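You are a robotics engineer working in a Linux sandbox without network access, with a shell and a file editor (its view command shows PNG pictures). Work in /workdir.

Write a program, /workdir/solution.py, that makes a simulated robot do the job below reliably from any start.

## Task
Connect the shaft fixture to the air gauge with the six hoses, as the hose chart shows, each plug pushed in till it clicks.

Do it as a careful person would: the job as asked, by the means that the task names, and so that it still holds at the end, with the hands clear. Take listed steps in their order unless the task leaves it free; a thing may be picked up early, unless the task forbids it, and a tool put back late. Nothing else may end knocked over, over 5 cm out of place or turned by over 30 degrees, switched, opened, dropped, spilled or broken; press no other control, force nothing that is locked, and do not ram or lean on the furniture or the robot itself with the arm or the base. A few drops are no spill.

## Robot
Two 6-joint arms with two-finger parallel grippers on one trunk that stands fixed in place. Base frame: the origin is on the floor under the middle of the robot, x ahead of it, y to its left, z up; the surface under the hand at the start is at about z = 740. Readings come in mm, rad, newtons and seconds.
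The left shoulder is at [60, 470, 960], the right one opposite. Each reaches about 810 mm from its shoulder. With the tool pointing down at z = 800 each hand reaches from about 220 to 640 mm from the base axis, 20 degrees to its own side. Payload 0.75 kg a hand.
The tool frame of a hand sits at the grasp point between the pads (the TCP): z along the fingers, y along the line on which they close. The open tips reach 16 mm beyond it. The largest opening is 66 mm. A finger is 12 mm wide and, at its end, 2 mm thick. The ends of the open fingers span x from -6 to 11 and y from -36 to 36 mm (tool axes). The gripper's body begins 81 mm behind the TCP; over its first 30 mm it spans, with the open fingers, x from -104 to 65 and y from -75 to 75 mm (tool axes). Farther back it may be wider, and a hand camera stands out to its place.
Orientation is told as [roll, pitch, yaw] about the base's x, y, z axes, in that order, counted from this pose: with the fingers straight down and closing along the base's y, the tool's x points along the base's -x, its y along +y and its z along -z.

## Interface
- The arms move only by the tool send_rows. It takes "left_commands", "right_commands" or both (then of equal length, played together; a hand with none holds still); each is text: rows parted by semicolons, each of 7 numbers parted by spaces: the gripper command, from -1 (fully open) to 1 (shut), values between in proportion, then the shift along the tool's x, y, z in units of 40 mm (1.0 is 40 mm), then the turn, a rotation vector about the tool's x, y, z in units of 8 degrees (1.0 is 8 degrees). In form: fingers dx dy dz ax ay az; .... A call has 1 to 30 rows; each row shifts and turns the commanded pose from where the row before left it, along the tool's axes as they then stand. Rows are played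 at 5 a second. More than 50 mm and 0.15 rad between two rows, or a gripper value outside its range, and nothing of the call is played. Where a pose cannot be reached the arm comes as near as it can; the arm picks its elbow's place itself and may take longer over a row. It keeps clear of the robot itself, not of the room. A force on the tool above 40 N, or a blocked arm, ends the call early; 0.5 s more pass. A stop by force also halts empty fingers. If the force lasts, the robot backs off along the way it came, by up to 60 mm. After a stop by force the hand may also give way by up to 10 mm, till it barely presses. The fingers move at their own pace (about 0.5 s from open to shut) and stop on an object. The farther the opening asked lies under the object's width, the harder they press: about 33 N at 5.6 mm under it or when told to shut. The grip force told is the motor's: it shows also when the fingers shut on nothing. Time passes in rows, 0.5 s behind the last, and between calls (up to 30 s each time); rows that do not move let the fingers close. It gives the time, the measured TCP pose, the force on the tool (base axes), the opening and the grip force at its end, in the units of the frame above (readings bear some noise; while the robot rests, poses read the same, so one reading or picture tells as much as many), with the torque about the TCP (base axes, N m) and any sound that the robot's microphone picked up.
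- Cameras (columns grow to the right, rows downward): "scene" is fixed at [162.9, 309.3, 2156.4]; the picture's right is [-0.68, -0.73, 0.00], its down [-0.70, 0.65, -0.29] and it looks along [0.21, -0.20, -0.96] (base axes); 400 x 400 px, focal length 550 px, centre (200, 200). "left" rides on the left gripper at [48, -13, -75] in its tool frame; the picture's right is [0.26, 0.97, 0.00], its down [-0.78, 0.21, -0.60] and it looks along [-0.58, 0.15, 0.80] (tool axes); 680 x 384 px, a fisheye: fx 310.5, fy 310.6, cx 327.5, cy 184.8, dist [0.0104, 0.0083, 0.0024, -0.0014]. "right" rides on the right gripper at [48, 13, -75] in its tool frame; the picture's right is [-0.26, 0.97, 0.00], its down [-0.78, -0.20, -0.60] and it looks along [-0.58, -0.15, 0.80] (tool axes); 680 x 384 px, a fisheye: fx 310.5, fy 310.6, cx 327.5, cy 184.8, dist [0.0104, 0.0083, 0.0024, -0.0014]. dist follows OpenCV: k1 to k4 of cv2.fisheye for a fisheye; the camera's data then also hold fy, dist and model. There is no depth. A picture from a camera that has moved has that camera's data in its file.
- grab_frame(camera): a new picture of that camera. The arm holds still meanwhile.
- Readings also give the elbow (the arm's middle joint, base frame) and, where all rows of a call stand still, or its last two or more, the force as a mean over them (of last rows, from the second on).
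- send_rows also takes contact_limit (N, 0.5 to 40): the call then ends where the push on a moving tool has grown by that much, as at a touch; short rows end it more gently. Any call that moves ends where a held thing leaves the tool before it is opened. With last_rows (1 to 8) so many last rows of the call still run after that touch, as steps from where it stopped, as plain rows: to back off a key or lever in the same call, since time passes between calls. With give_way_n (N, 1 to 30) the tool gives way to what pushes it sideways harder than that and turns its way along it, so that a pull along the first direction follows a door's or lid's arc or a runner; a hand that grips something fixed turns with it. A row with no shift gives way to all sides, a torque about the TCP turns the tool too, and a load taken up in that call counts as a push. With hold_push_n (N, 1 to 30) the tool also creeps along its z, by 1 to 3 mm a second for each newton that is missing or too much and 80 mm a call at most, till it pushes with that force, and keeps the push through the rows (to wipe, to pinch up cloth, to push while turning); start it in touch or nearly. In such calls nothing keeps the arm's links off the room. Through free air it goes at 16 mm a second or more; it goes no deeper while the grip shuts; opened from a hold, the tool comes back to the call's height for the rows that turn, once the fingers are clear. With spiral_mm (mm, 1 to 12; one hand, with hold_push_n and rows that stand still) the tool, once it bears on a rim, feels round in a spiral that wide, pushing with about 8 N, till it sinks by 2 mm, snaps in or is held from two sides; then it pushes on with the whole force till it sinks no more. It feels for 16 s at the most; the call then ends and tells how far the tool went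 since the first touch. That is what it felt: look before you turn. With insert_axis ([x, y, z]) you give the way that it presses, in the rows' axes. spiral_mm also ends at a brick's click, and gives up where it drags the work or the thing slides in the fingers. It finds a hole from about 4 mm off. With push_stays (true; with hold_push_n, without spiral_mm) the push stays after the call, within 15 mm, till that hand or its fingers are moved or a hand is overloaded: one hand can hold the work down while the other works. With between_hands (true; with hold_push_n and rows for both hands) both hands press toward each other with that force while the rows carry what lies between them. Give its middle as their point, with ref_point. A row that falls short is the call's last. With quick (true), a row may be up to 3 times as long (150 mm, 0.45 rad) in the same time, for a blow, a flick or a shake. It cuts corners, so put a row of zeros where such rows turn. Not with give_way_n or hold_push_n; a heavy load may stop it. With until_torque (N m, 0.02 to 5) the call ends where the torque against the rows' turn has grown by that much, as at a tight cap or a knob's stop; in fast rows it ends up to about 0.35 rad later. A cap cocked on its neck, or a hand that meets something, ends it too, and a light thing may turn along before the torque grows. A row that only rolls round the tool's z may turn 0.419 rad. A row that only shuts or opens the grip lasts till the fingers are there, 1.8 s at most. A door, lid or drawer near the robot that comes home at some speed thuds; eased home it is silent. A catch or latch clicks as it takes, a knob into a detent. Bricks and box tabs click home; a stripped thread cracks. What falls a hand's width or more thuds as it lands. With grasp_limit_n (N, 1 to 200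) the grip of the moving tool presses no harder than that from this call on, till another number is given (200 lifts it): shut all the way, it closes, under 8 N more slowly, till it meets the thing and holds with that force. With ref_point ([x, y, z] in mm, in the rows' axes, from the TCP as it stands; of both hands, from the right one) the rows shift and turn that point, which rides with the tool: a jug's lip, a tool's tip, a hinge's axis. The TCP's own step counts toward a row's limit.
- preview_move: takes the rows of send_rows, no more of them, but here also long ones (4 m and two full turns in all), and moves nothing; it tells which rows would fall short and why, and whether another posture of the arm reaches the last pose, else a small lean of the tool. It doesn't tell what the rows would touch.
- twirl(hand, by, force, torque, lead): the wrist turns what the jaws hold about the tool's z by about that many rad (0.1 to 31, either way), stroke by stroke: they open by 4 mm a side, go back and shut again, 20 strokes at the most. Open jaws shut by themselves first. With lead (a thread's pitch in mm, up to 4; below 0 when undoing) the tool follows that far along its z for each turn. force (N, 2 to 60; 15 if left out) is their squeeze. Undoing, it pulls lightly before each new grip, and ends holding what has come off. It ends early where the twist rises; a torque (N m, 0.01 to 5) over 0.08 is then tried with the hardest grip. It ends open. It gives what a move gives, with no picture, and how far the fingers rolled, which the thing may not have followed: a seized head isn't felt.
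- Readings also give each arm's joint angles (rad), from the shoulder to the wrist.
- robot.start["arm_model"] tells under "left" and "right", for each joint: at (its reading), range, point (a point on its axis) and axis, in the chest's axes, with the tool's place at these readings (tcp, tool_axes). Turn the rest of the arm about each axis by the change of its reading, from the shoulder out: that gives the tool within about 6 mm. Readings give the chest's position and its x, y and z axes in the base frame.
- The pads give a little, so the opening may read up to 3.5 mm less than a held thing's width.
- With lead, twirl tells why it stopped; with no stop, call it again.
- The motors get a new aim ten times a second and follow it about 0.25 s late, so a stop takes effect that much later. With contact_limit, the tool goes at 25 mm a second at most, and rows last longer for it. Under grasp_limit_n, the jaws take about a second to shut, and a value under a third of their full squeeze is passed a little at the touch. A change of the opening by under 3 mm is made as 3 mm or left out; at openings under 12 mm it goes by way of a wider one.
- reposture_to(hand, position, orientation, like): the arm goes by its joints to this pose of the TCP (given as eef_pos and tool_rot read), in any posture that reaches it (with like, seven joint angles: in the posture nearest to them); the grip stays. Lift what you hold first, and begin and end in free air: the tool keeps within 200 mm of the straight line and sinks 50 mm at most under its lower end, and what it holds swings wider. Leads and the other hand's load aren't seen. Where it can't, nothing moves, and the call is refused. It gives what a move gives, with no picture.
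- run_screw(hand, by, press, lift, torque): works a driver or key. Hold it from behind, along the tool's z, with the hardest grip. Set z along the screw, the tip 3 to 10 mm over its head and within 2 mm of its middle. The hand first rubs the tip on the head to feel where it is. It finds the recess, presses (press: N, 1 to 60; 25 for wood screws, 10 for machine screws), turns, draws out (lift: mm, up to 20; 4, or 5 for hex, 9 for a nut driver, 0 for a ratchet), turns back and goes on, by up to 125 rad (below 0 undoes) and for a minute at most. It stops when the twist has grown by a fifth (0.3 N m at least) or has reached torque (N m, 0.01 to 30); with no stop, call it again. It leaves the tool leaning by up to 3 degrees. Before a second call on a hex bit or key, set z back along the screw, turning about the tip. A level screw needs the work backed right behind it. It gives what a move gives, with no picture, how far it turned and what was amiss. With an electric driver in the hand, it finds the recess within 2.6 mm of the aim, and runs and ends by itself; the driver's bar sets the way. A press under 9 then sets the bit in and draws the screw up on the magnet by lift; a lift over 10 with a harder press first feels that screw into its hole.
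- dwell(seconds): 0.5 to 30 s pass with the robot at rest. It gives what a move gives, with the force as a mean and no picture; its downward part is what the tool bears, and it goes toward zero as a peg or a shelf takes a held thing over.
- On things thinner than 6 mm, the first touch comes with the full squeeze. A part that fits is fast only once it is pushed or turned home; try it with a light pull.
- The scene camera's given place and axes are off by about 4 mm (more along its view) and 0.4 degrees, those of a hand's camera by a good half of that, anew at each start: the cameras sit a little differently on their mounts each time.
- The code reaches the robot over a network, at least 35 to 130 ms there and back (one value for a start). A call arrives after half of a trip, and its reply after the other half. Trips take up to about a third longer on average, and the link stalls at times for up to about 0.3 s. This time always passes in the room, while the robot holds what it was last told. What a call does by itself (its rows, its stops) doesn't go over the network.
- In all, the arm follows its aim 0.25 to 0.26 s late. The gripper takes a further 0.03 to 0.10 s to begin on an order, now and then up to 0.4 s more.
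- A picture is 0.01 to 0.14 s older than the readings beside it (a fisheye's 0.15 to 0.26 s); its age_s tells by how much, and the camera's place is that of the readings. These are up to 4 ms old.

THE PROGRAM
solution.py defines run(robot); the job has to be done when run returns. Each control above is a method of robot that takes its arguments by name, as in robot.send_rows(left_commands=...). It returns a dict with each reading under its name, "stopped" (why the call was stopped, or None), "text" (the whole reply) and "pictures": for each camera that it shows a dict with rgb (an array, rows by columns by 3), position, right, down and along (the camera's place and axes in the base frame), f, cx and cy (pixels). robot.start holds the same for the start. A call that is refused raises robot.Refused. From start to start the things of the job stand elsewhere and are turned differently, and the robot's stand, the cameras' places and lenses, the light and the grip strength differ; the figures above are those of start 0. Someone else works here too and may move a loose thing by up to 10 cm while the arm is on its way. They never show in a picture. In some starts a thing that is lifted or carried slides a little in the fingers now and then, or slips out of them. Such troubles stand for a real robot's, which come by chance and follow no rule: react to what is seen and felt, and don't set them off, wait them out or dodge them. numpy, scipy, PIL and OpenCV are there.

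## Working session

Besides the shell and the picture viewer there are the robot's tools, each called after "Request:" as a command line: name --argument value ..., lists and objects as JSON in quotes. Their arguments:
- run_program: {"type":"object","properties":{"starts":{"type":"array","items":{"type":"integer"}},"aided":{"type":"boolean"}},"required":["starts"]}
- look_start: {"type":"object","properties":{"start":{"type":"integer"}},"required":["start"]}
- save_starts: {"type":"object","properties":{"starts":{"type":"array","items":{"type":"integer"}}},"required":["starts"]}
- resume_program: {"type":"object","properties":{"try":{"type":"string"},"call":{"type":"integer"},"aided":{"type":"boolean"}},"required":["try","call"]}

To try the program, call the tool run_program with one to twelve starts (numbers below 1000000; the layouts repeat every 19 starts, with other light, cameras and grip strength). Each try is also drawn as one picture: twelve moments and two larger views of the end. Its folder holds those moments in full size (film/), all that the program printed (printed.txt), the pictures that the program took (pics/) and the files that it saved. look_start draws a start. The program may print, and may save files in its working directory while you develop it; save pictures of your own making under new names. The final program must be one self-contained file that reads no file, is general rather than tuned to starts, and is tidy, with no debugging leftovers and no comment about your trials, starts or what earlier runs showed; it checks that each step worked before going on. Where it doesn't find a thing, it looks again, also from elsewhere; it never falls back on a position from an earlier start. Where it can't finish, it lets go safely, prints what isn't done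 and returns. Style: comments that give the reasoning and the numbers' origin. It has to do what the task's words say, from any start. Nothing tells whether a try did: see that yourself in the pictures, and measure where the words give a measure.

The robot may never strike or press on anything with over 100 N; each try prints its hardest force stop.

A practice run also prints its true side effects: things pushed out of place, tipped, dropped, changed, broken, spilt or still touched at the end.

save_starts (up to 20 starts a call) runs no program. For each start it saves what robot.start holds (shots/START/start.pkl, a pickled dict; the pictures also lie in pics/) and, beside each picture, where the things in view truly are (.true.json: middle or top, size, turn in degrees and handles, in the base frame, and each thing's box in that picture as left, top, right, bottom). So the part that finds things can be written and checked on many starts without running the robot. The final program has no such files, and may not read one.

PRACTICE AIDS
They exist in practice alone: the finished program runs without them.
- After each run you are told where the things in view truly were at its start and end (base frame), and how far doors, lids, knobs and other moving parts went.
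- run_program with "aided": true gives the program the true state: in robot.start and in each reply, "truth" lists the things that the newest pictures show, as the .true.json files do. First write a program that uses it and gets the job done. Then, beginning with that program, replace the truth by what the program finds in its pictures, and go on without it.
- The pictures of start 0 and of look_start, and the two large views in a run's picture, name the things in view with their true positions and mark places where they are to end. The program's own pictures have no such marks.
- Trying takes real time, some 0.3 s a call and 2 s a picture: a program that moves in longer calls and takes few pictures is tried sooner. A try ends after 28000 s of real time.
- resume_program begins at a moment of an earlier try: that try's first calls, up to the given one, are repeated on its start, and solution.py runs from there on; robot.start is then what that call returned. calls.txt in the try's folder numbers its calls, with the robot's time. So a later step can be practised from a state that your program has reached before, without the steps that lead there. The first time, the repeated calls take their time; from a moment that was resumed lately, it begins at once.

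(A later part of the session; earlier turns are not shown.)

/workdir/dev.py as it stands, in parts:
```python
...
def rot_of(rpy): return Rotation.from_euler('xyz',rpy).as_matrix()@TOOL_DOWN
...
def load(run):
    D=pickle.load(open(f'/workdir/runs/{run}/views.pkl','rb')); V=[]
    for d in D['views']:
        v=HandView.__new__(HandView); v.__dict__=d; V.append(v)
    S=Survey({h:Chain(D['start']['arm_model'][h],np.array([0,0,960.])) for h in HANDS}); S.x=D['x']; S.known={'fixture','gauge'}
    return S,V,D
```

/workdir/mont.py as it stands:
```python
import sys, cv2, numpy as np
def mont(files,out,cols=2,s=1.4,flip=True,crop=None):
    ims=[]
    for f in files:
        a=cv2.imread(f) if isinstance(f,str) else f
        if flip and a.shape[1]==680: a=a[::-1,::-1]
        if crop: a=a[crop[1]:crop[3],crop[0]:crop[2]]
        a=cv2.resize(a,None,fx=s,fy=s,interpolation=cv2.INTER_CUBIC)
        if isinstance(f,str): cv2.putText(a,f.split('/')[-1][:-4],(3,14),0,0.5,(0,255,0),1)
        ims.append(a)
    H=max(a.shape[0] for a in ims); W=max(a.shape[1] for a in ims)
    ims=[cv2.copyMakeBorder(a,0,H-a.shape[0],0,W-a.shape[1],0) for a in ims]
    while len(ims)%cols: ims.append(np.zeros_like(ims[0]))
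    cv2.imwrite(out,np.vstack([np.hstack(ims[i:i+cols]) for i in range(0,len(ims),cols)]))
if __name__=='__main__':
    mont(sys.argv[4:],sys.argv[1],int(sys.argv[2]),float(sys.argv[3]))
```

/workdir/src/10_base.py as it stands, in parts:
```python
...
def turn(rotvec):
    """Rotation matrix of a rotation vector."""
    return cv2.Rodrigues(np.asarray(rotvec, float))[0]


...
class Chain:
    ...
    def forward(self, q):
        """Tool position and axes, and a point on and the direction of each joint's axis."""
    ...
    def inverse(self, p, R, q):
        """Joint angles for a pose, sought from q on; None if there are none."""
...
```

```bash
cd /workdir; tail -n +12 runs/005_start0/out.txt | cut -c1-250; python3 -c "
from dev import *
from mont import mont
S,V,D=load('005_start0')
g=lambda v:(255*(v.rgb[:,:,::-1]/255.)**0.55).astype(np.uint8)
mont([g(v) for v in V[9:]],'v/a.png',5,2.5,crop=(270,130,420,330))
"
```

```text
[20] l t=22.9 p=[397.5  97.5 769. ] rpy=[ -0.  -25.1 -14.6] aim-read=[-3.5  0.9 -5.2] F=[0.7, -0.3, 1.4] w=33.9 g=0.1  
[21] l t=23.9 p=[397.4  97.9 768.1] rpy=[  0.  -24.9 -14.8] aim-read=[-2.8  0.5 -4.1] F=[-0.3, 0.9, 0.2] w=33.9 g=0.1  
[23] l t=25.3 p=[396.7  98.4 760.1] rpy=[  0.4 -24.7 -15.3] aim-read=[-1.7 -0.1 -4.9] F=[-1.2, 1.2, 3.1] w=33.9 g=0.0  
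[24] l t=26.2 p=[396.6  98.4 759.6] rpy=[  0.4 -24.7 -15.3] aim-read=[-0.2 -0.9 -5.2] F=[-4.9, 6.3, 5.4] w=33.9 g=0.0  
[26] l t=28.1 p=[396.9  97.4 759.3] rpy=[  0.5 -24.7 -15.3] aim-read=[-0.5  0.2 -4.9] F=[-4.5, 6.0, 4.8] w=14.6 g=32.7  
[28] l t=29.5 p=[395.1 101.3 784.7] rpy=[  1.6 -23.6 -15.6] aim-read=[ 2.5 -4.6  9.7] F=[0.1, -0.9, -3.1] w=14.6 g=33.1  
[30] l t=31.8 p=[488.4 116.4 798.8] rpy=[ -0.  -24.6  -0.1] aim-read=[ 2.7  0.6 -1.5] F=[-5.9, 5.5, 1.3] w=14.6 g=32.9  
[31] l t=32.7 p=[490.6 116.8 797. ] rpy=[  0.1 -25.2   0.2] aim-read=[ 3.   0.8 -1.2] F=[-4.9, 3.8, 1.8] w=14.6 g=32.9   [-0.4 -0.2 -0.3]
[32] l t=33.7 p=[490.9 116.2 797.3] rpy=[ -0.2 -25.1   0.2] aim-read=[ 3.2  1.5 -1.1] F=[-6.0, 5.5, 0.9] w=14.6 g=33.4   [-0.1 -0.7 -0. ]
[33] l t=34.7 p=[490.6 116.5 797.5] rpy=[  0.1 -24.8   0. ] aim-read=[ 3.7  2.  -1.4] F=[-6.1, 5.1, 0.8] w=14.6 g=33.3   [-0.5 -0.5  0.2]
[34] l t=35.8 p=[491.3 117.1 797.5] rpy=[  0.1 -24.8   0.2] aim-read=[ 3.5  1.9 -1.6] F=[-4.5, 2.8, 2.4] w=14.6 g=33.7   [0.2 0.1 0.2]
[35] l t=36.8 p=[492.5 114.7 797.8] rpy=[ -0.6 -25.3   0.1] aim-read=[ 1.9  4.2 -2.1] F=[1.6, -2.3, 0.9] w=14.6 g=32.9   [ 1.4 -2.3  0.5]
[37] l t=38.2 p=[504.8 120.1 796.4] rpy=[  0.  -24.9   0.3] aim-read=[ 3.5  1.5 -1.5] F=[-6.5, 5.7, 1.5] w=14.6 g=33.5   [-1.3  3.1 -0.9]
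[38] l t=39.2 p=[505.5 119.2 795.9] rpy=[  0.3 -24.8   0.1] aim-read=[ 4.1 -0.7 -0.2] F=[-8.2, 6.1, 1.9] w=14.6 g=33.0   [-0.6  2.2 -1.4]
[39] l t=40.3 p=[506.9 116.3 796.7] rpy=[  0.4 -24.9  -0.2] aim-read=[ 3.3 -0.   0.3] F=[-5.2, 4.3, 1.1] w=14.6 g=32.8   [ 0.8 -0.7 -0.6]
[40] l t=41.3 p=[507.  115.9 796.7] rpy=[  0.3 -25.   -0.2] aim-read=[2.4 1.1 1. ] F=[0.9, -1.0, -0.4] w=14.6 g=32.9   [ 0.9 -1.1 -0.6]
[42] l t=42.5 p=[507.1 115.9 796.7] rpy=[  0.3 -24.9  -0.2] aim-read=[4.8 1.7 1.4] F=[-6.5, 5.7, 0.8] w=14.6 g=32.8   [ 1.  -1.1 -0.6] [-5.61, 4.79, 0.59]
[43] l t=43.7 p=[507.3 116.2 796.7] rpy=[  0.3 -24.9  -0.2] aim-read=[7.1 2.1 1.7] F=[-6.2, 5.3, 0.3] w=14.6 g=32.2   [ 1.2 -0.8 -0.6] [-6.2, 4.7, 0.58]
[44] l t=44.9 p=[508.6 116.  796.9] rpy=[  0.2 -24.8  -0.2] aim-read=[8.3 2.9 1.8] F=[-10.4, 8.4, 1.5] w=14.6 g=32.8   [ 2.6 -1.  -0.4] [-10.08, 7.39, 1.82]
[46] l t=46.1 p=[509.4 116.1 796.6] rpy=[  0.3 -24.7  -0.3] aim-read=[10.1  3.4  2.3] F=[-12.4, 8.9, 2.9] w=14.6 g=32.9   [ 3.3 -0.9 -0.7] [-11.47, 8.49, 2.44]
[47] l t=47.3 p=[510.1 115.7 796.6] rpy=[  0.5 -24.4  -0.5] aim-read=[11.9  4.4  2.6] F=[-13.7, 8.3, 2.9] w=14.6 g=33.5   [ 4.1 -1.3 -0.6] [-13.41, 9.22, 2.65]
[48] l t=48.4 p=[511.9 115.9 796.2] rpy=[  0.5 -24.4  -0.6] aim-read=[12.7  5.1  3.5] F=[-13.0, 7.2, 2.9] w=14.6 g=33.0   [ 5.8 -1.1 -1.1] [-13.1, 7.99, 2.4]
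[50] l t=49.7 p=[513.  115.7 796.5] rpy=[  0.6 -24.3  -0.6] aim-read=[14.1  6.   3.8] F=[-15.2, 9.6, 3.4] w=14.6 g=33.6   [ 6.9 -1.3 -0.8] [-14.87, 9.25, 2.81]
[51] l t=50.8 p=[513.5 115.7 795.7] rpy=[  0.6 -24.1  -0.7] aim-read=[16.1  6.8  5.1] F=[-15.8, 10.1, 3.4] w=14.6 g=33.3   [ 7.4 -1.3 -1.6] [-16.18, 9.79, 3.18]
[52] l t=52.0 p=[513.9 115.6 795.5] rpy=[  0.8 -23.8  -0.8] aim-read=[18.4  7.7  6.1] F=[-17.7, 10.3, 2.5] w=14.6 g=32.8   [ 7.8 -1.4 -1.8] [-17.87, 10.55, 2.94]
[54] l t=53.2 p=[514.  115.5 795.5] rpy=[  0.8 -23.5  -1. ] aim-read=[20.8  8.7  7.1] F=[-19.0, 11.2, 2.5] w=14.6 g=32.8   [ 8.  -1.5 -1.8] [-18.83, 10.92, 2.81]
[55] l t=54.4 p=[514.  115.1 795.4] rpy=[  1.  -23.4  -1.1] aim-read=[23.3 10.   8.2] F=[-20.3, 12.5, 4.1] w=14.6 g=32.8   [ 8.  -1.8 -1.9] [-21.16, 11.88, 3.76]
[56] l t=55.6 p=[514.4 115.  795.3] rpy=[  1.  -23.   -1.2] aim-read=[25.5 11.3  9.4] F=[-20.1, 9.5, 5.4] w=14.6 g=32.8   [ 8.3 -2.  -2. ] [-21.38, 11.48, 4.64]
[58] l t=56.8 p=[514.4 115.  795.2] rpy=[  1.  -22.9  -1.4] aim-read=[28.  12.5 10.6] F=[-20.1, 9.2, 4.3] w=14.6 g=33.0   [ 8.4 -1.9 -2.1] [-20.38, 9.62, 4.14]
[59] l t=58.0 p=[514.8 114.9 795.3] rpy=[  0.8 -22.5  -1.3] aim-read=[30.3 13.9 11.7] F=[-25.0, 13.3, 3.8] w=14.6 g=33.5   [ 8.7 -2.1 -2. ] [-25.04, 12.83, 3.66]
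[60] l t=59.2 p=[515.2 114.8 795.2] rpy=[  1.  -22.3  -1.5] aim-read=[32.4 15.2 13. ] F=[-28.5, 14.6, 3.8] w=14.6 g=32.0   [ 9.1 -2.2 -2.1] [-27.02, 13.58, 4.08]
[62] l t=60.4 p=[516.4 115.1 795.1] rpy=[  0.9 -22.2  -1.7] aim-read=[33.7 16.3 14.3] F=[-27.7, 13.8, 3.4] w=14.6 g=32.9   [10.4 -1.9 -2.2] [-27.57, 13.85, 3.75]
[63] l t=61.6 p=[518.1 115.2 795.2] rpy=[  1.  -22.1  -1.8] aim-read=[34.6 17.4 15.5] F=[-26.9, 12.4, 1.9] w=14.3 g=32.7   [12.  -1.8 -2.1] [-27.22, 13.15, 2.18]
[64] l t=62.8 p=[519.1 115.4 795.3] rpy=[  1.1 -21.9  -2. ] aim-read=[36.1 18.3 16.6] F=[-28.6, 14.1, 2.2] w=14.3 g=33.0   [13.  -1.5 -2. ] [-28.32, 13.67, 1.86]
[66] l t=64.0 p=[522.7 115.8 796.3] rpy=[  1.1 -22.   -2.1] aim-read=[35.1 18.9 16.7] F=[-26.3, 12.5, 0.3] w=12.6 g=33.3   [16.7 -1.2 -1. ] [-26.07, 11.98, 0.66]
[67] l t=65.2 p=[525.2 115.5 796.3] rpy=[  1.1 -22.   -2.1] aim-read=[35.2 20.  17.3] F=[-25.2, 11.9, 0.1] w=12.6 g=33.3  {'heard': 'snap'} [19.1 -1.4 -1. ] [-26.6, 12.26, 0.64]
[69] l t=66.2 p=[525.3 115.5 796.3] rpy=[  1.1 -22.   -2.1] aim-read=[-0.1  0.   0. ] F=[-25.8, 11.3, 0.0] w=12.6 g=32.7  
[70] l t=67.8 p=[533.7 116.4 801.2] rpy=[  0.1 -23.1  -1.5] aim-read=[-8.6 -0.8 -4.7] F=[-16.6, 4.7, 0.1] w=25.8 g=0.4  
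[72] l t=69.2 p=[533.7 128.  834.4] rpy=[  0.6 -24.2  -0.9] aim-read=[-15.8 -12.2   3.6] F=[6.0, -7.9, -4.4] w=25.8 g=0.1  
```

View /workdir/v/a.png

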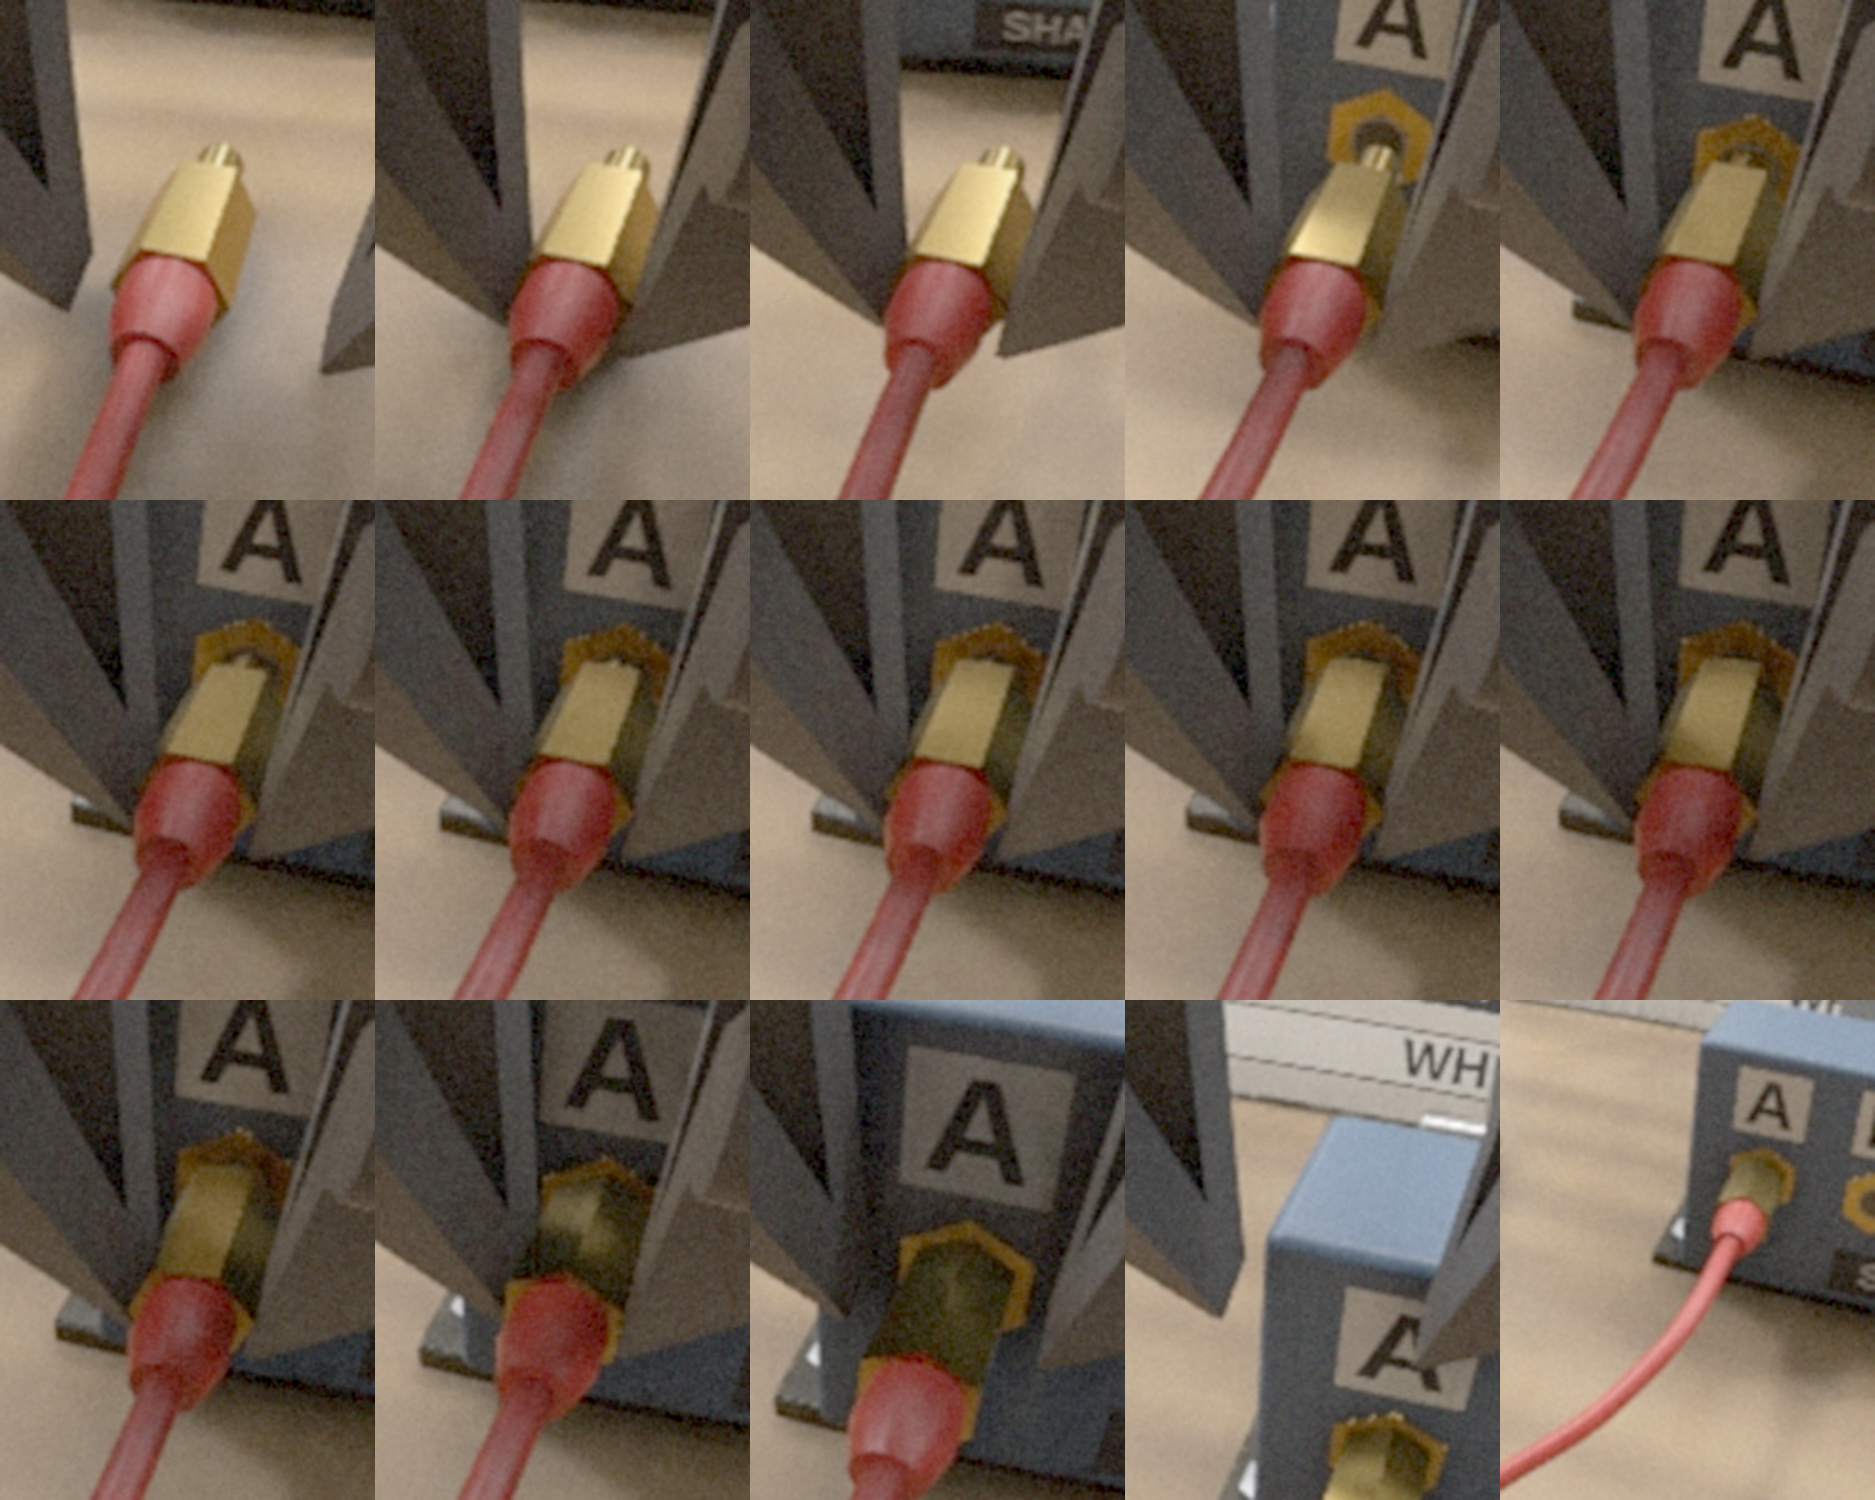

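```bash
cd /workdir; cat >> dev.py <<'EOF'
def aims(D):
    """Commanded pose after each recorded call."""
    st=D['start']; A={h:(np.array(st[h+'_eef_pos'],float),rot_of(st[h+'_tool_rot'])) for h in HANDS}; out=[]
    for n,k,r in D['calls']:
        for h in HANDS:
            if n=='send_rows' and h+'_commands' in k:
                p,R=A[h]
                for row in k[h+'_commands'].split(';'):
                    x=np.array(row.split(),float); p=p+R@x[1:4]*40; R=R@turn(np.radians(x[4:]*8))
                A[h]=(p,R)
                if r['stopped']: A[h]=(np.array(r[h+'_eef_pos'],float),rot_of(r[h+'_tool_rot']))
        out.append(dict(A))
    return out
EOF
cat > t4.py <<'EOF'
from dev import *
S,V,D=load('005_start0'); A=aims(D); h='left'; ch=S.chains[h]; X=[];Y=[]
for (n,k,r),a in zip(D['calls'],A):
    if n!='send_rows' or 'left_commands' not in k: continue
    q=np.array(r[h+'_joint angles'])[JOINTS]; p,R,pts,ax=ch.forward(q); qc=ch.inverse(*a[h],q); qr=ch.inverse(np.array(r[h+'_eef_pos']),rot_of(r[h+'_tool_rot']),q)
    F=np.array(r.get(h+'_mean force',r[h+'_force'])); T=np.array(r[h+'_wrist_torque'])
    tau=np.cross(ax,p-pts)@F/1000+ax@T; X.append(qc-qr); Y.append(-tau)
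X=np.array(X);Y=np.array(Y)
for j in range(6):
    c=np.polyfit(X[:,j],Y[:,j],1); print(j+1,c,np.std(Y[:,j]-np.polyval(c,X[:,j])).round(3),np.ptp(Y[:,j]).round(2))
for x,y in list(zip(X,Y))[7::2]: print((x*1000).round(0),y)
EOF
python3 t4.py
```

```text
1 [61.5   0.13] 0.427 4.93
2 [59.46 -0.96] 1.291 5.53
3 [223.19  -0.7 ] 1.107 11.49
4 [55.2  -0.03] 0.287 2.27
5 [179.7    0.22] 1.02 6.96
6 [ 7.82 -0.02] 0.051 0.29
[  7. -19.  13. -13. -10.  18.] [-0.7  -0.37  1.81  0.09  1.18  0.05]
[ 6.  8.  6. -3. -3.  0.] [0.02 1.29 0.92 0.14 0.15 0.02]
[ 4.  7.  2.  0.  1. -4.] [ 0.21 -0.03 -0.26 -0.01 -0.15 -0.03]
[ 1. 15. -8.  1. -2.  0.] [ 0.18  1.1  -1.75 -0.09 -1.1   0.09]
[  0. -17.  -5.   4.  -2.  -5.] [-0.24 -1.36 -0.52 -0.15  0.1  -0.02]
[-5.  6. -7. -2. -3. -2.] [-0.08 -0.11 -1.68 -0.2  -1.12  0.02]
[-7.  5. -3. -4. -7. -3.] [ 0.06 -0.76 -2.4  -0.3  -1.32 -0.04]
[-7.  2.  5. -6. -4. -2.] [-0.38  0.9   1.18  0.08  0.51 -0.01]
[ -3.   9. -14.  -5.   0.  -5.] [-0.11 -0.53 -2.79 -0.49 -1.67 -0.09]
[ -5.  -4.   7.  -4. -15.   3.] [-0.08 -0.15  0.18 -0.01  0.09  0.  ]
[-12.   2.  -8.  -1. -11.  -7.] [-0.04 -1.04 -2.53 -0.36 -1.47 -0.02]
[-17.   4. -12.  -5. -12.  -8.] [-0.17 -0.85 -3.91 -0.58 -2.39 -0.09]
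[-22.   3. -13.  -8. -16.  -7.] [-0.99 -1.1  -4.27 -0.74 -2.55 -0.02]
[-27.   2. -16. -11. -18.  -8.] [-1.21 -1.15 -5.08 -0.94 -3.07 -0.09]
[-34.   2. -21. -17. -23.  -8.] [-1.61 -1.79 -6.05 -1.18 -3.56 -0.13]
[-41.   1. -25. -23. -27.  -6.] [-2.1  -1.44 -6.51 -1.35 -4.23 -0.17]
[-48.   3. -35. -30. -22.  -8.] [-2.92 -2.32 -7.73 -1.71 -4.59 -0.16]
[-54.   0. -37. -34. -23.  -7.] [-3.31 -2.74 -8.57 -1.91 -5.1  -0.16]
[-59.  -2. -39. -33. -24.  -8.] [-3.59 -3.88 -9.23 -2.08 -5.26 -0.18]
[-59.  -7. -32. -33. -25.  -6.] [-3.58 -4.24 -8.86 -1.93 -4.98 -0.1 ]
[-48.  -6. -21. -30. -11.  -4.] [-3.93 -2.27 -5.   -1.56 -2.67 -0.06]
[  3. -12.  -4.  -2.   8.   5.] [-0.39 -0.13  2.26  0.18  1.63  0.04]
```

```bash
cd /workdir; ls; ls runs; cat src/10_base.py
```

```text
__pycache__
ba.py
ba2.py
dev.py
face0.py
fr.py
lib0.py
mont.py
pics
runs
shots
solution.py
src
start0
t1.py
t2.py
t3.py
t4.py
v
002_start0
003_start0
003_start11
004_start0
005_start0
import cv2
import numpy as np
from scipy.optimize import least_squares
from scipy.spatial.transform import Rotation

HANDS = ("left", "right")
UP = np.array([0.0, 0.0, 1.0])
TOOL_DOWN = np.diag([-1.0, 1.0, -1.0])      # the tool's axes at roll = pitch = yaw = 0
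JOINTS = [0, 1, 3, 4, 5, 6]                 # the third of the seven listed joints is a dummy

BENCH_Z = 740.0
PITCH = 34.0
SOCKET_Z = BENCH_Z + 45.0


def unit(v):
    v = np.asarray(v, float)
    return v / (np.linalg.norm(v, axis=-1, keepdims=True) + 1e-12)


def turn(rotvec):
    """Rotation matrix of a rotation vector."""
    return cv2.Rodrigues(np.asarray(rotvec, float))[0]


def rotvec(matrix):
    return Rotation.from_matrix(matrix).as_rotvec()


def nearest_rotation(matrix):
    u, _, vt = np.linalg.svd(matrix)
    return u @ vt


def heading(yaw):
    return np.array([np.cos(yaw), np.sin(yaw), 0.0])


def tool_axes(lean, yaw=0.0, roll=0.0):
    """Tool axes with the fingertips leaning forward along `yaw`, rolled about that line."""
    return Rotation.from_euler("ZXY", [yaw, roll, -lean]).as_matrix() @ TOOL_DOWN


class Camera:
    """A picture with its lens and its place (axes as columns: right, down, along)."""

    def __init__(self, data):
        self.rgb = np.asarray(data["rgb"])[..., :3]
        self.focal = np.array([data["f"], data.get("fy", data["f"])], float)
        self.centre = np.array([data["cx"], data["cy"]], float)
        self.dist = data.get("dist") if data.get("model") == "fisheye" else None
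        self.R = nearest_rotation(np.array([data["right"], data["down"], data["along"]], float).T)
        self.p = np.array(data["position"], float)

    def _stretch(self, angle):
        k, a = self.dist, angle * angle
        return 1 + a * (k[0] + a * (k[1] + a * (k[2] + a * k[3])))

    def pixel_of(self, q):
        """Pixel of a point given in the camera's own axes."""
        if self.dist is None:
            scale = 1 / np.maximum(q[..., 2], 1e-6)
        else:
            r = np.hypot(q[..., 0], q[..., 1]) + 1e-9
            angle = np.minimum(np.arctan2(r, q[..., 2]), 1.5)
            scale = angle * self._stretch(angle) / r
        return q[..., :2] * scale[..., None] * self.focal + self.centre

    def project(self, points):
        return self.pixel_of((np.asarray(points, float) - self.p) @ self.R)

    def ray_of(self, pixels):
        """Unit rays, in the camera's own axes."""
        xy = (np.asarray(pixels, float) - self.centre) / self.focal
        r = np.linalg.norm(xy, axis=-1, keepdims=True) + 1e-9
        angle = np.arctan(r) if self.dist is None else r
        if self.dist is not None:
            for _ in range(6):
                angle = r / self._stretch(angle)
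        return np.concatenate([xy / r * np.sin(angle), np.cos(angle)], axis=-1)

    def rays(self, pixels):
        return self.ray_of(pixels) @ self.R.T

    def sample(self, points, image=None):
        """The picture's values at an array (rows, columns, 3) of points; 0 outside."""
        uv = self.project(points).astype(np.float32)
        image = self.rgb if image is None else image
        return cv2.remap(image, uv[..., 0], uv[..., 1], cv2.INTER_LINEAR)


def plane_grid(origin, across, down, half_width, half_height, step):
    """Points of a plane as a picture: `across` along its columns, `down` along its rows."""
    u = np.arange(-round(half_width / step), round(half_width / step) + 1) * step
    v = np.arange(-round(half_height / step), round(half_height / step) + 1) * step
    return origin + u[None, :, None] * across + v[:, None, None] * down


class Chain:
    """An arm's kinematics, from the arm model that the robot tells."""

    def __init__(self, model, chest):
        self.at = np.array(model["at"])[JOINTS]
        self.points = np.array(model["point"])[JOINTS] + chest
        self.axes = unit(np.array(model["axis"])[JOINTS])
        self.limits = np.array(model["range"])[JOINTS]
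        self.tcp = np.array(model["tcp"]) + chest
        self.tool = nearest_rotation(np.array(model["tool_axes"]).T)

    def forward(self, q):
        """Tool position and axes, and a point on and the direction of each joint's axis."""
        R, t, points, axes = np.eye(3), np.zeros(3), [], []
        for point, axis, angle in zip(self.points, self.axes, q - self.at):
            points.append(R @ point + t)
            axes.append(R @ axis)
            step = turn(axis * angle)
            t, R = t + R @ (point - step @ point), R @ step
        return R @ self.tcp + t, R @ self.tool, np.array(points), np.array(axes)

    def inverse(self, p, R, q):
        """Joint angles for a pose, sought from q on; None if there are none."""
        q = np.array(q, float)
        for _ in range(40):
            here, axes_here, points, axes = self.forward(q)
            miss = np.r_[p - here, 200 * cv2.Rodrigues(R @ axes_here.T)[0].ravel()]
            if np.abs(miss).max() < 0.02:
                return q
            jac = np.vstack([np.cross(axes, here - points).T, 200 * axes.T])
            step = np.linalg.solve(jac.T @ jac + 9 * np.eye(6), jac.T @ miss)
            q = np.clip(q + step * min(1, 0.4 / np.abs(step).max()), *self.limits.T)
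        return None
```

```bash
cd /workdir; cat src/20_survey.py
```

```text
def socket_pattern(step):
    """A socket's yellowness: a hexagon 19 mm across the flats round a 9 mm hole."""
    fine = step / 4
    n = (2 * round(13 / step) + 1) * 4
    u, v = np.meshgrid(*[(np.arange(n) - (n - 1) / 2) * fine] * 2)
    ring = (np.maximum(np.abs(u), np.abs(u) / 2 + np.abs(v) * 0.866) < 9.5) & (np.hypot(u, v) > 4.6)
    small = cv2.resize(ring.astype(np.float32), (n // 4, n // 4), interpolation=cv2.INTER_AREA)
    return cv2.GaussianBlur(small, (0, 0), 0.6 / step)


def yellowness(rgb):
    rgb = rgb.astype(np.float32)
    return rgb[..., 0] - rgb[..., 2]


def peak(score):
    """Column and row of a map's maximum, to a fraction of a cell; None on the map's rim."""
    row, col = np.unravel_index(np.argmax(score), score.shape)
    if not (0 < row < score.shape[0] - 1 and 0 < col < score.shape[1] - 1):
        return None

    def vertex(a, b, c):
        return 0.5 * (a - c) / (a - 2 * b + c - 1e-9)
    return np.array([col + vertex(*score[row, col - 1:col + 2]), row + vertex(*score[row - 1:row + 2, col])])


def is_brass_ring(view, centre, across):
    """Tells a socket from a label with a round letter: brass has hardly any blue in it."""
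    angles = np.arange(12)[None, :, None] * np.pi / 6
    ring = view.sample(centre + 7.2 * (np.cos(angles) * across + np.sin(angles) * UP))[0]
    red, _, blue = np.median(ring, axis=0)
    return blue < 0.5 * red


def socket_candidates(view):
    """Pixels that look like a socket, with the distance that their size suggests."""
    pattern, image, found = socket_pattern(1.5), yellowness(view.rgb), []
    ahead = unit(view.R[:, 2] * [1, 1, 0])
    for distance in 110 * 1.17 ** np.arange(9):
        centre = view.p + ahead * distance
        centre[2] = SOCKET_Z
        grid = plane_grid(centre, np.cross(ahead, UP), -UP, 1.3 * distance, 110, 1.5)
        flat = view.sample(grid, image)
        score = cv2.matchTemplate(flat, pattern, cv2.TM_CCOEFF_NORMED)
        depth = cv2.matchTemplate(flat, pattern - pattern.mean(), cv2.TM_CCORR) / (pattern.var() * pattern.size)
        best = (score == cv2.dilate(score, np.ones((9, 9)))) & (score > 0.62) & (depth > 14)
        for row, col in zip(*np.nonzero(best)):
            point = grid[row + len(pattern) // 2, col + len(pattern) // 2]
            if is_brass_ring(view, point, np.cross(ahead, UP)):
                found.append((score[row, col], point))
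    kept = []
    for _, point in sorted(found, key=lambda f: -f[0]):
        reach = np.linalg.norm(point - view.p)
        if all(np.linalg.norm(unit(point - view.p) - unit(k - view.p)) > 8 / reach for k in kept):
            kept.append(point)
    return np.array(kept).reshape(-1, 3)


def socket_rows(view):
    """Runs of three or more evenly spaced sockets, each as points from left to right."""
    spots = socket_candidates(view)
    rays, reach = unit(spots - view.p), np.linalg.norm(spots - view.p, axis=1)
    rows = []
    for mid in range(len(spots)):
        near = [i for i in range(len(spots)) if i != mid and np.linalg.norm(rays[i] - rays[mid]) < 50 / reach[mid]]
        for a in near:
            for b in near:
                if rays[a, 1] <= rays[b, 1]:
                    continue
                # The middle one is the mean of its neighbours, and these are two pitches apart.
                (s, t), *_ = np.linalg.lstsq(np.c_[rays[a], rays[b]], 2 * rays[mid], rcond=None)
                if min(s, t) <= 0:
                    continue
                scale = 2 * PITCH / np.linalg.norm(s * rays[a] - t * rays[b])
                line = np.r_[scale * rays[mid], unit(t * rays[b] - s * rays[a])]
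                if abs(np.log(scale / reach[mid])) < 0.3 and line[4] < -0.7:
                    rows.append(grow_row(line, rays))
    kept = []
    for members, points in sorted(rows, key=lambda r: -len(r[0])):
        if len(members) >= 3 and not any(set(members) & set(m) for m, _ in kept):
            kept.append((members, points))
    return [view.p + points for _, points in kept]


def grow_row(line, rays):
    """Extend a line (point, direction) pitch by pitch over the rays that lie on it."""
    steps, members = [], []
    for step in (0, 1, -1, 2, -2, 3, -3, 4, -4):
        point = line[:3] + step * PITCH * line[3:]
        miss = np.linalg.norm(np.cross(rays, point), axis=1)
        if miss.min() > 3.0 or (step and step - np.sign(step) not in steps):
            continue
        steps.append(step)
        members.append(int(miss.argmin()))
        if len(steps) >= 3:
            def misses(x):
                points = x[:3] + np.outer(steps, unit(x[3:])) * PITCH
                return np.r_[(unit(points) - rays[members]).ravel() * 300, np.linalg.norm(x[3:]) - 1]
            line = least_squares(misses, line).x
            line[3:] = unit(line[3:])
    return members, line[:3] + np.outer(sorted(steps), line[3:]) * PITCH


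class Survey:
    """Where the sockets are, and how the arms' readings differ from the truth.

    The readings' error behaves like a constant offset of each joint plus an offset of the
    camera on its mount. Both are fitted, with the places of the two blocks, to all sockets
    seen so far. The layout of x: per arm 6 joint offsets, 3 mount shifts and 3 mount turns;
    per block x, y of its middle and its yaw; then the height of the sockets.
    """
    ARM = {"left": 0, "right": 12}
    BLOCK = {"fixture": 24, "gauge": 27}
    HEIGHT = 30

    def __init__(self, chains):
        self.chains = chains
        arm = np.r_[np.radians([1.5, 0.5, 0.4, 2.5, 2.5, 2.5]), [3.0] * 3, np.radians([0.3] * 3)]
        self.spread = np.r_[arm, arm, [1e3, 1e3, 1.0] * 2, 0.3]
        self.x = np.zeros(len(self.spread))
        self.x[self.HEIGHT] = SOCKET_Z
        self.prior = self.x.copy()
        self.known = set()
        self.sightings = []

    def offsets(self, hand):
        return self.x[self.ARM[hand]:][:6]

    def block(self, name):
        """Middle of a block's row of sockets, and the direction in which plugs go in."""
        x, y, yaw = self.x[self.BLOCK[name]:][:3]
        return np.array([x, y, self.x[self.HEIGHT]]), heading(yaw)

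    def socket(self, name, index):
        middle, inward = self.block(name)
        return middle + np.cross(inward, UP) * PITCH * (index - 2.5)

    def place(self, view):
        """Give a hand's view its true place, and the true tool pose at that moment."""
        x = self.x[self.ARM[view.hand]:][:12]
        chain = self.chains[view.hand]
        read_p, read_R, _, _ = chain.forward(view.q)
        p, R, view.joint_points, view.joint_axes = chain.forward(view.q + x[:6])
        change = R @ read_R.T
        view.p = p + change @ (view.told_p - read_p) + R @ x[6:9]
        view.R = turn(R @ x[9:12]) @ change @ view.told_R
        view.tool_R = change @ view.told_R @ view.mount_R.T
        view.tool_p = view.p - view.tool_R @ (view.mount_p + x[6:9])
        return view

    def adopt(self, name, points, view):
        """Take a block's six sockets, as one view has them, for its first place."""
        across = points[-1] - points[0]
        start = self.BLOCK[name]
        self.x[start:start + 3] = self.prior[start:start + 3] = \
            *points.mean(0)[:2], np.arctan2(across[0], -across[1])
        self.known.add(name)
        self.add(view, [(name, i, pixel) for i, pixel in enumerate(view.project(points))])

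    def measure(self, view, name, index, reach):
        """Pixel of a socket, sought within `reach` mm of where it should be; None if hidden."""
        inward, step = self.block(name)[1], 0.5
        centre = self.socket(name, index)
        if unit(centre - view.p) @ inward < 0.55:
            return None
        pattern = socket_pattern(step)
        across = np.cross(inward, UP)
        flat = view.sample(plane_grid(centre, across, -UP, 13 + reach, 13 + reach, step), yellowness(view.rgb))
        score = cv2.matchTemplate(flat, pattern, cv2.TM_CCOEFF_NORMED)
        spot = peak(score)
        if spot is None or score.max() < 0.8:
            return None
        u, v = (spot - (len(score) - 1) / 2) * step
        return view.project(centre + u * across - v * UP)

    def observe(self, view, reach=14, skip=()):
        """Add the sockets that a view shows; tells how many there were."""
        seen = [(name, i, self.measure(view, name, i, reach))
                for name in sorted(self.known) for i in range(6) if (name, i) not in skip]
        seen = [s for s in seen if s[2] is not None]
        if seen:
            self.add(view, seen)
        return len(seen)

    def add(self, view, seen):
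        self.sightings.append((view, seen))
        self.fit()
        self.place(view)

    def fit(self):
        """Gauss-Newton with priors. A view's errors are partly shared by its points: the
        model of the arm is good to about 0.35 mm and 0.07 degrees, a point to 0.3 pixels."""
        wobble = np.r_[[0.35] * 3, np.radians([0.07] * 3)]
        for _ in range(4):
            normal = np.diag(self.spread ** -2.0)
            pull = (self.prior - self.x) / self.spread ** 2
            for view, seen in self.sightings:
                self.place(view)
                jac, shared, miss = self._linearise(view, seen)
                noise = shared * wobble ** 2 @ shared.T
                weight = np.linalg.inv(noise + 0.3 ** 2 * np.eye(len(miss)))
                if self.sightings[-1][0] is not view:
                    weight /= max(1.0, miss @ weight @ miss / (4 * len(miss)))
                normal += jac.T @ weight @ jac
                pull += jac.T @ weight @ miss
            self.x += np.linalg.solve(normal, pull)
        self.covariance = np.linalg.inv(normal)

    def _linearise(self, view, seen):
        points = np.array([self.socket(name, i) for name, i, _ in seen])
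        pixels = view.project(points)
        by_point = np.stack([(view.project(points + 0.01 * e) - pixels) / 0.01 for e in np.eye(3)], -1)
        by_turn = np.cross(by_point, (points - view.p)[:, None])
        jac = np.zeros((len(seen), 2, len(self.x)))
        arm = self.ARM[view.hand]
        jac[..., arm:arm + 6] = by_turn @ view.joint_axes.T \
            - by_point @ np.cross(view.joint_axes, view.p - view.joint_points).T
        jac[..., arm + 6:arm + 9] = -by_point @ view.tool_R
        jac[..., arm + 9:arm + 12] = by_turn @ view.tool_R
        jac[..., self.HEIGHT] = by_point[..., 2]
        for k, (name, i, _) in enumerate(seen):
            start = self.BLOCK[name]
            jac[k, :, start:start + 2] = by_point[k, :, :2]
            jac[k, :, start + 2] = by_point[k] @ self.block(name)[1] * PITCH * (i - 2.5)
        miss = np.array([pixel for _, _, pixel in seen]) - pixels
        return jac.reshape(-1, len(self.x)), np.concatenate([by_point, by_turn], -1).reshape(-1, 6), miss.ravel()


MOUNT = {}


class HandView(Camera):
    def __init__(self, data, hand, q, mount):
        super().__init__(data)
        self.hand, self.q = hand, q
        self.told_p, self.told_R = self.p, self.R
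        self.mount_p, self.mount_R = mount
```

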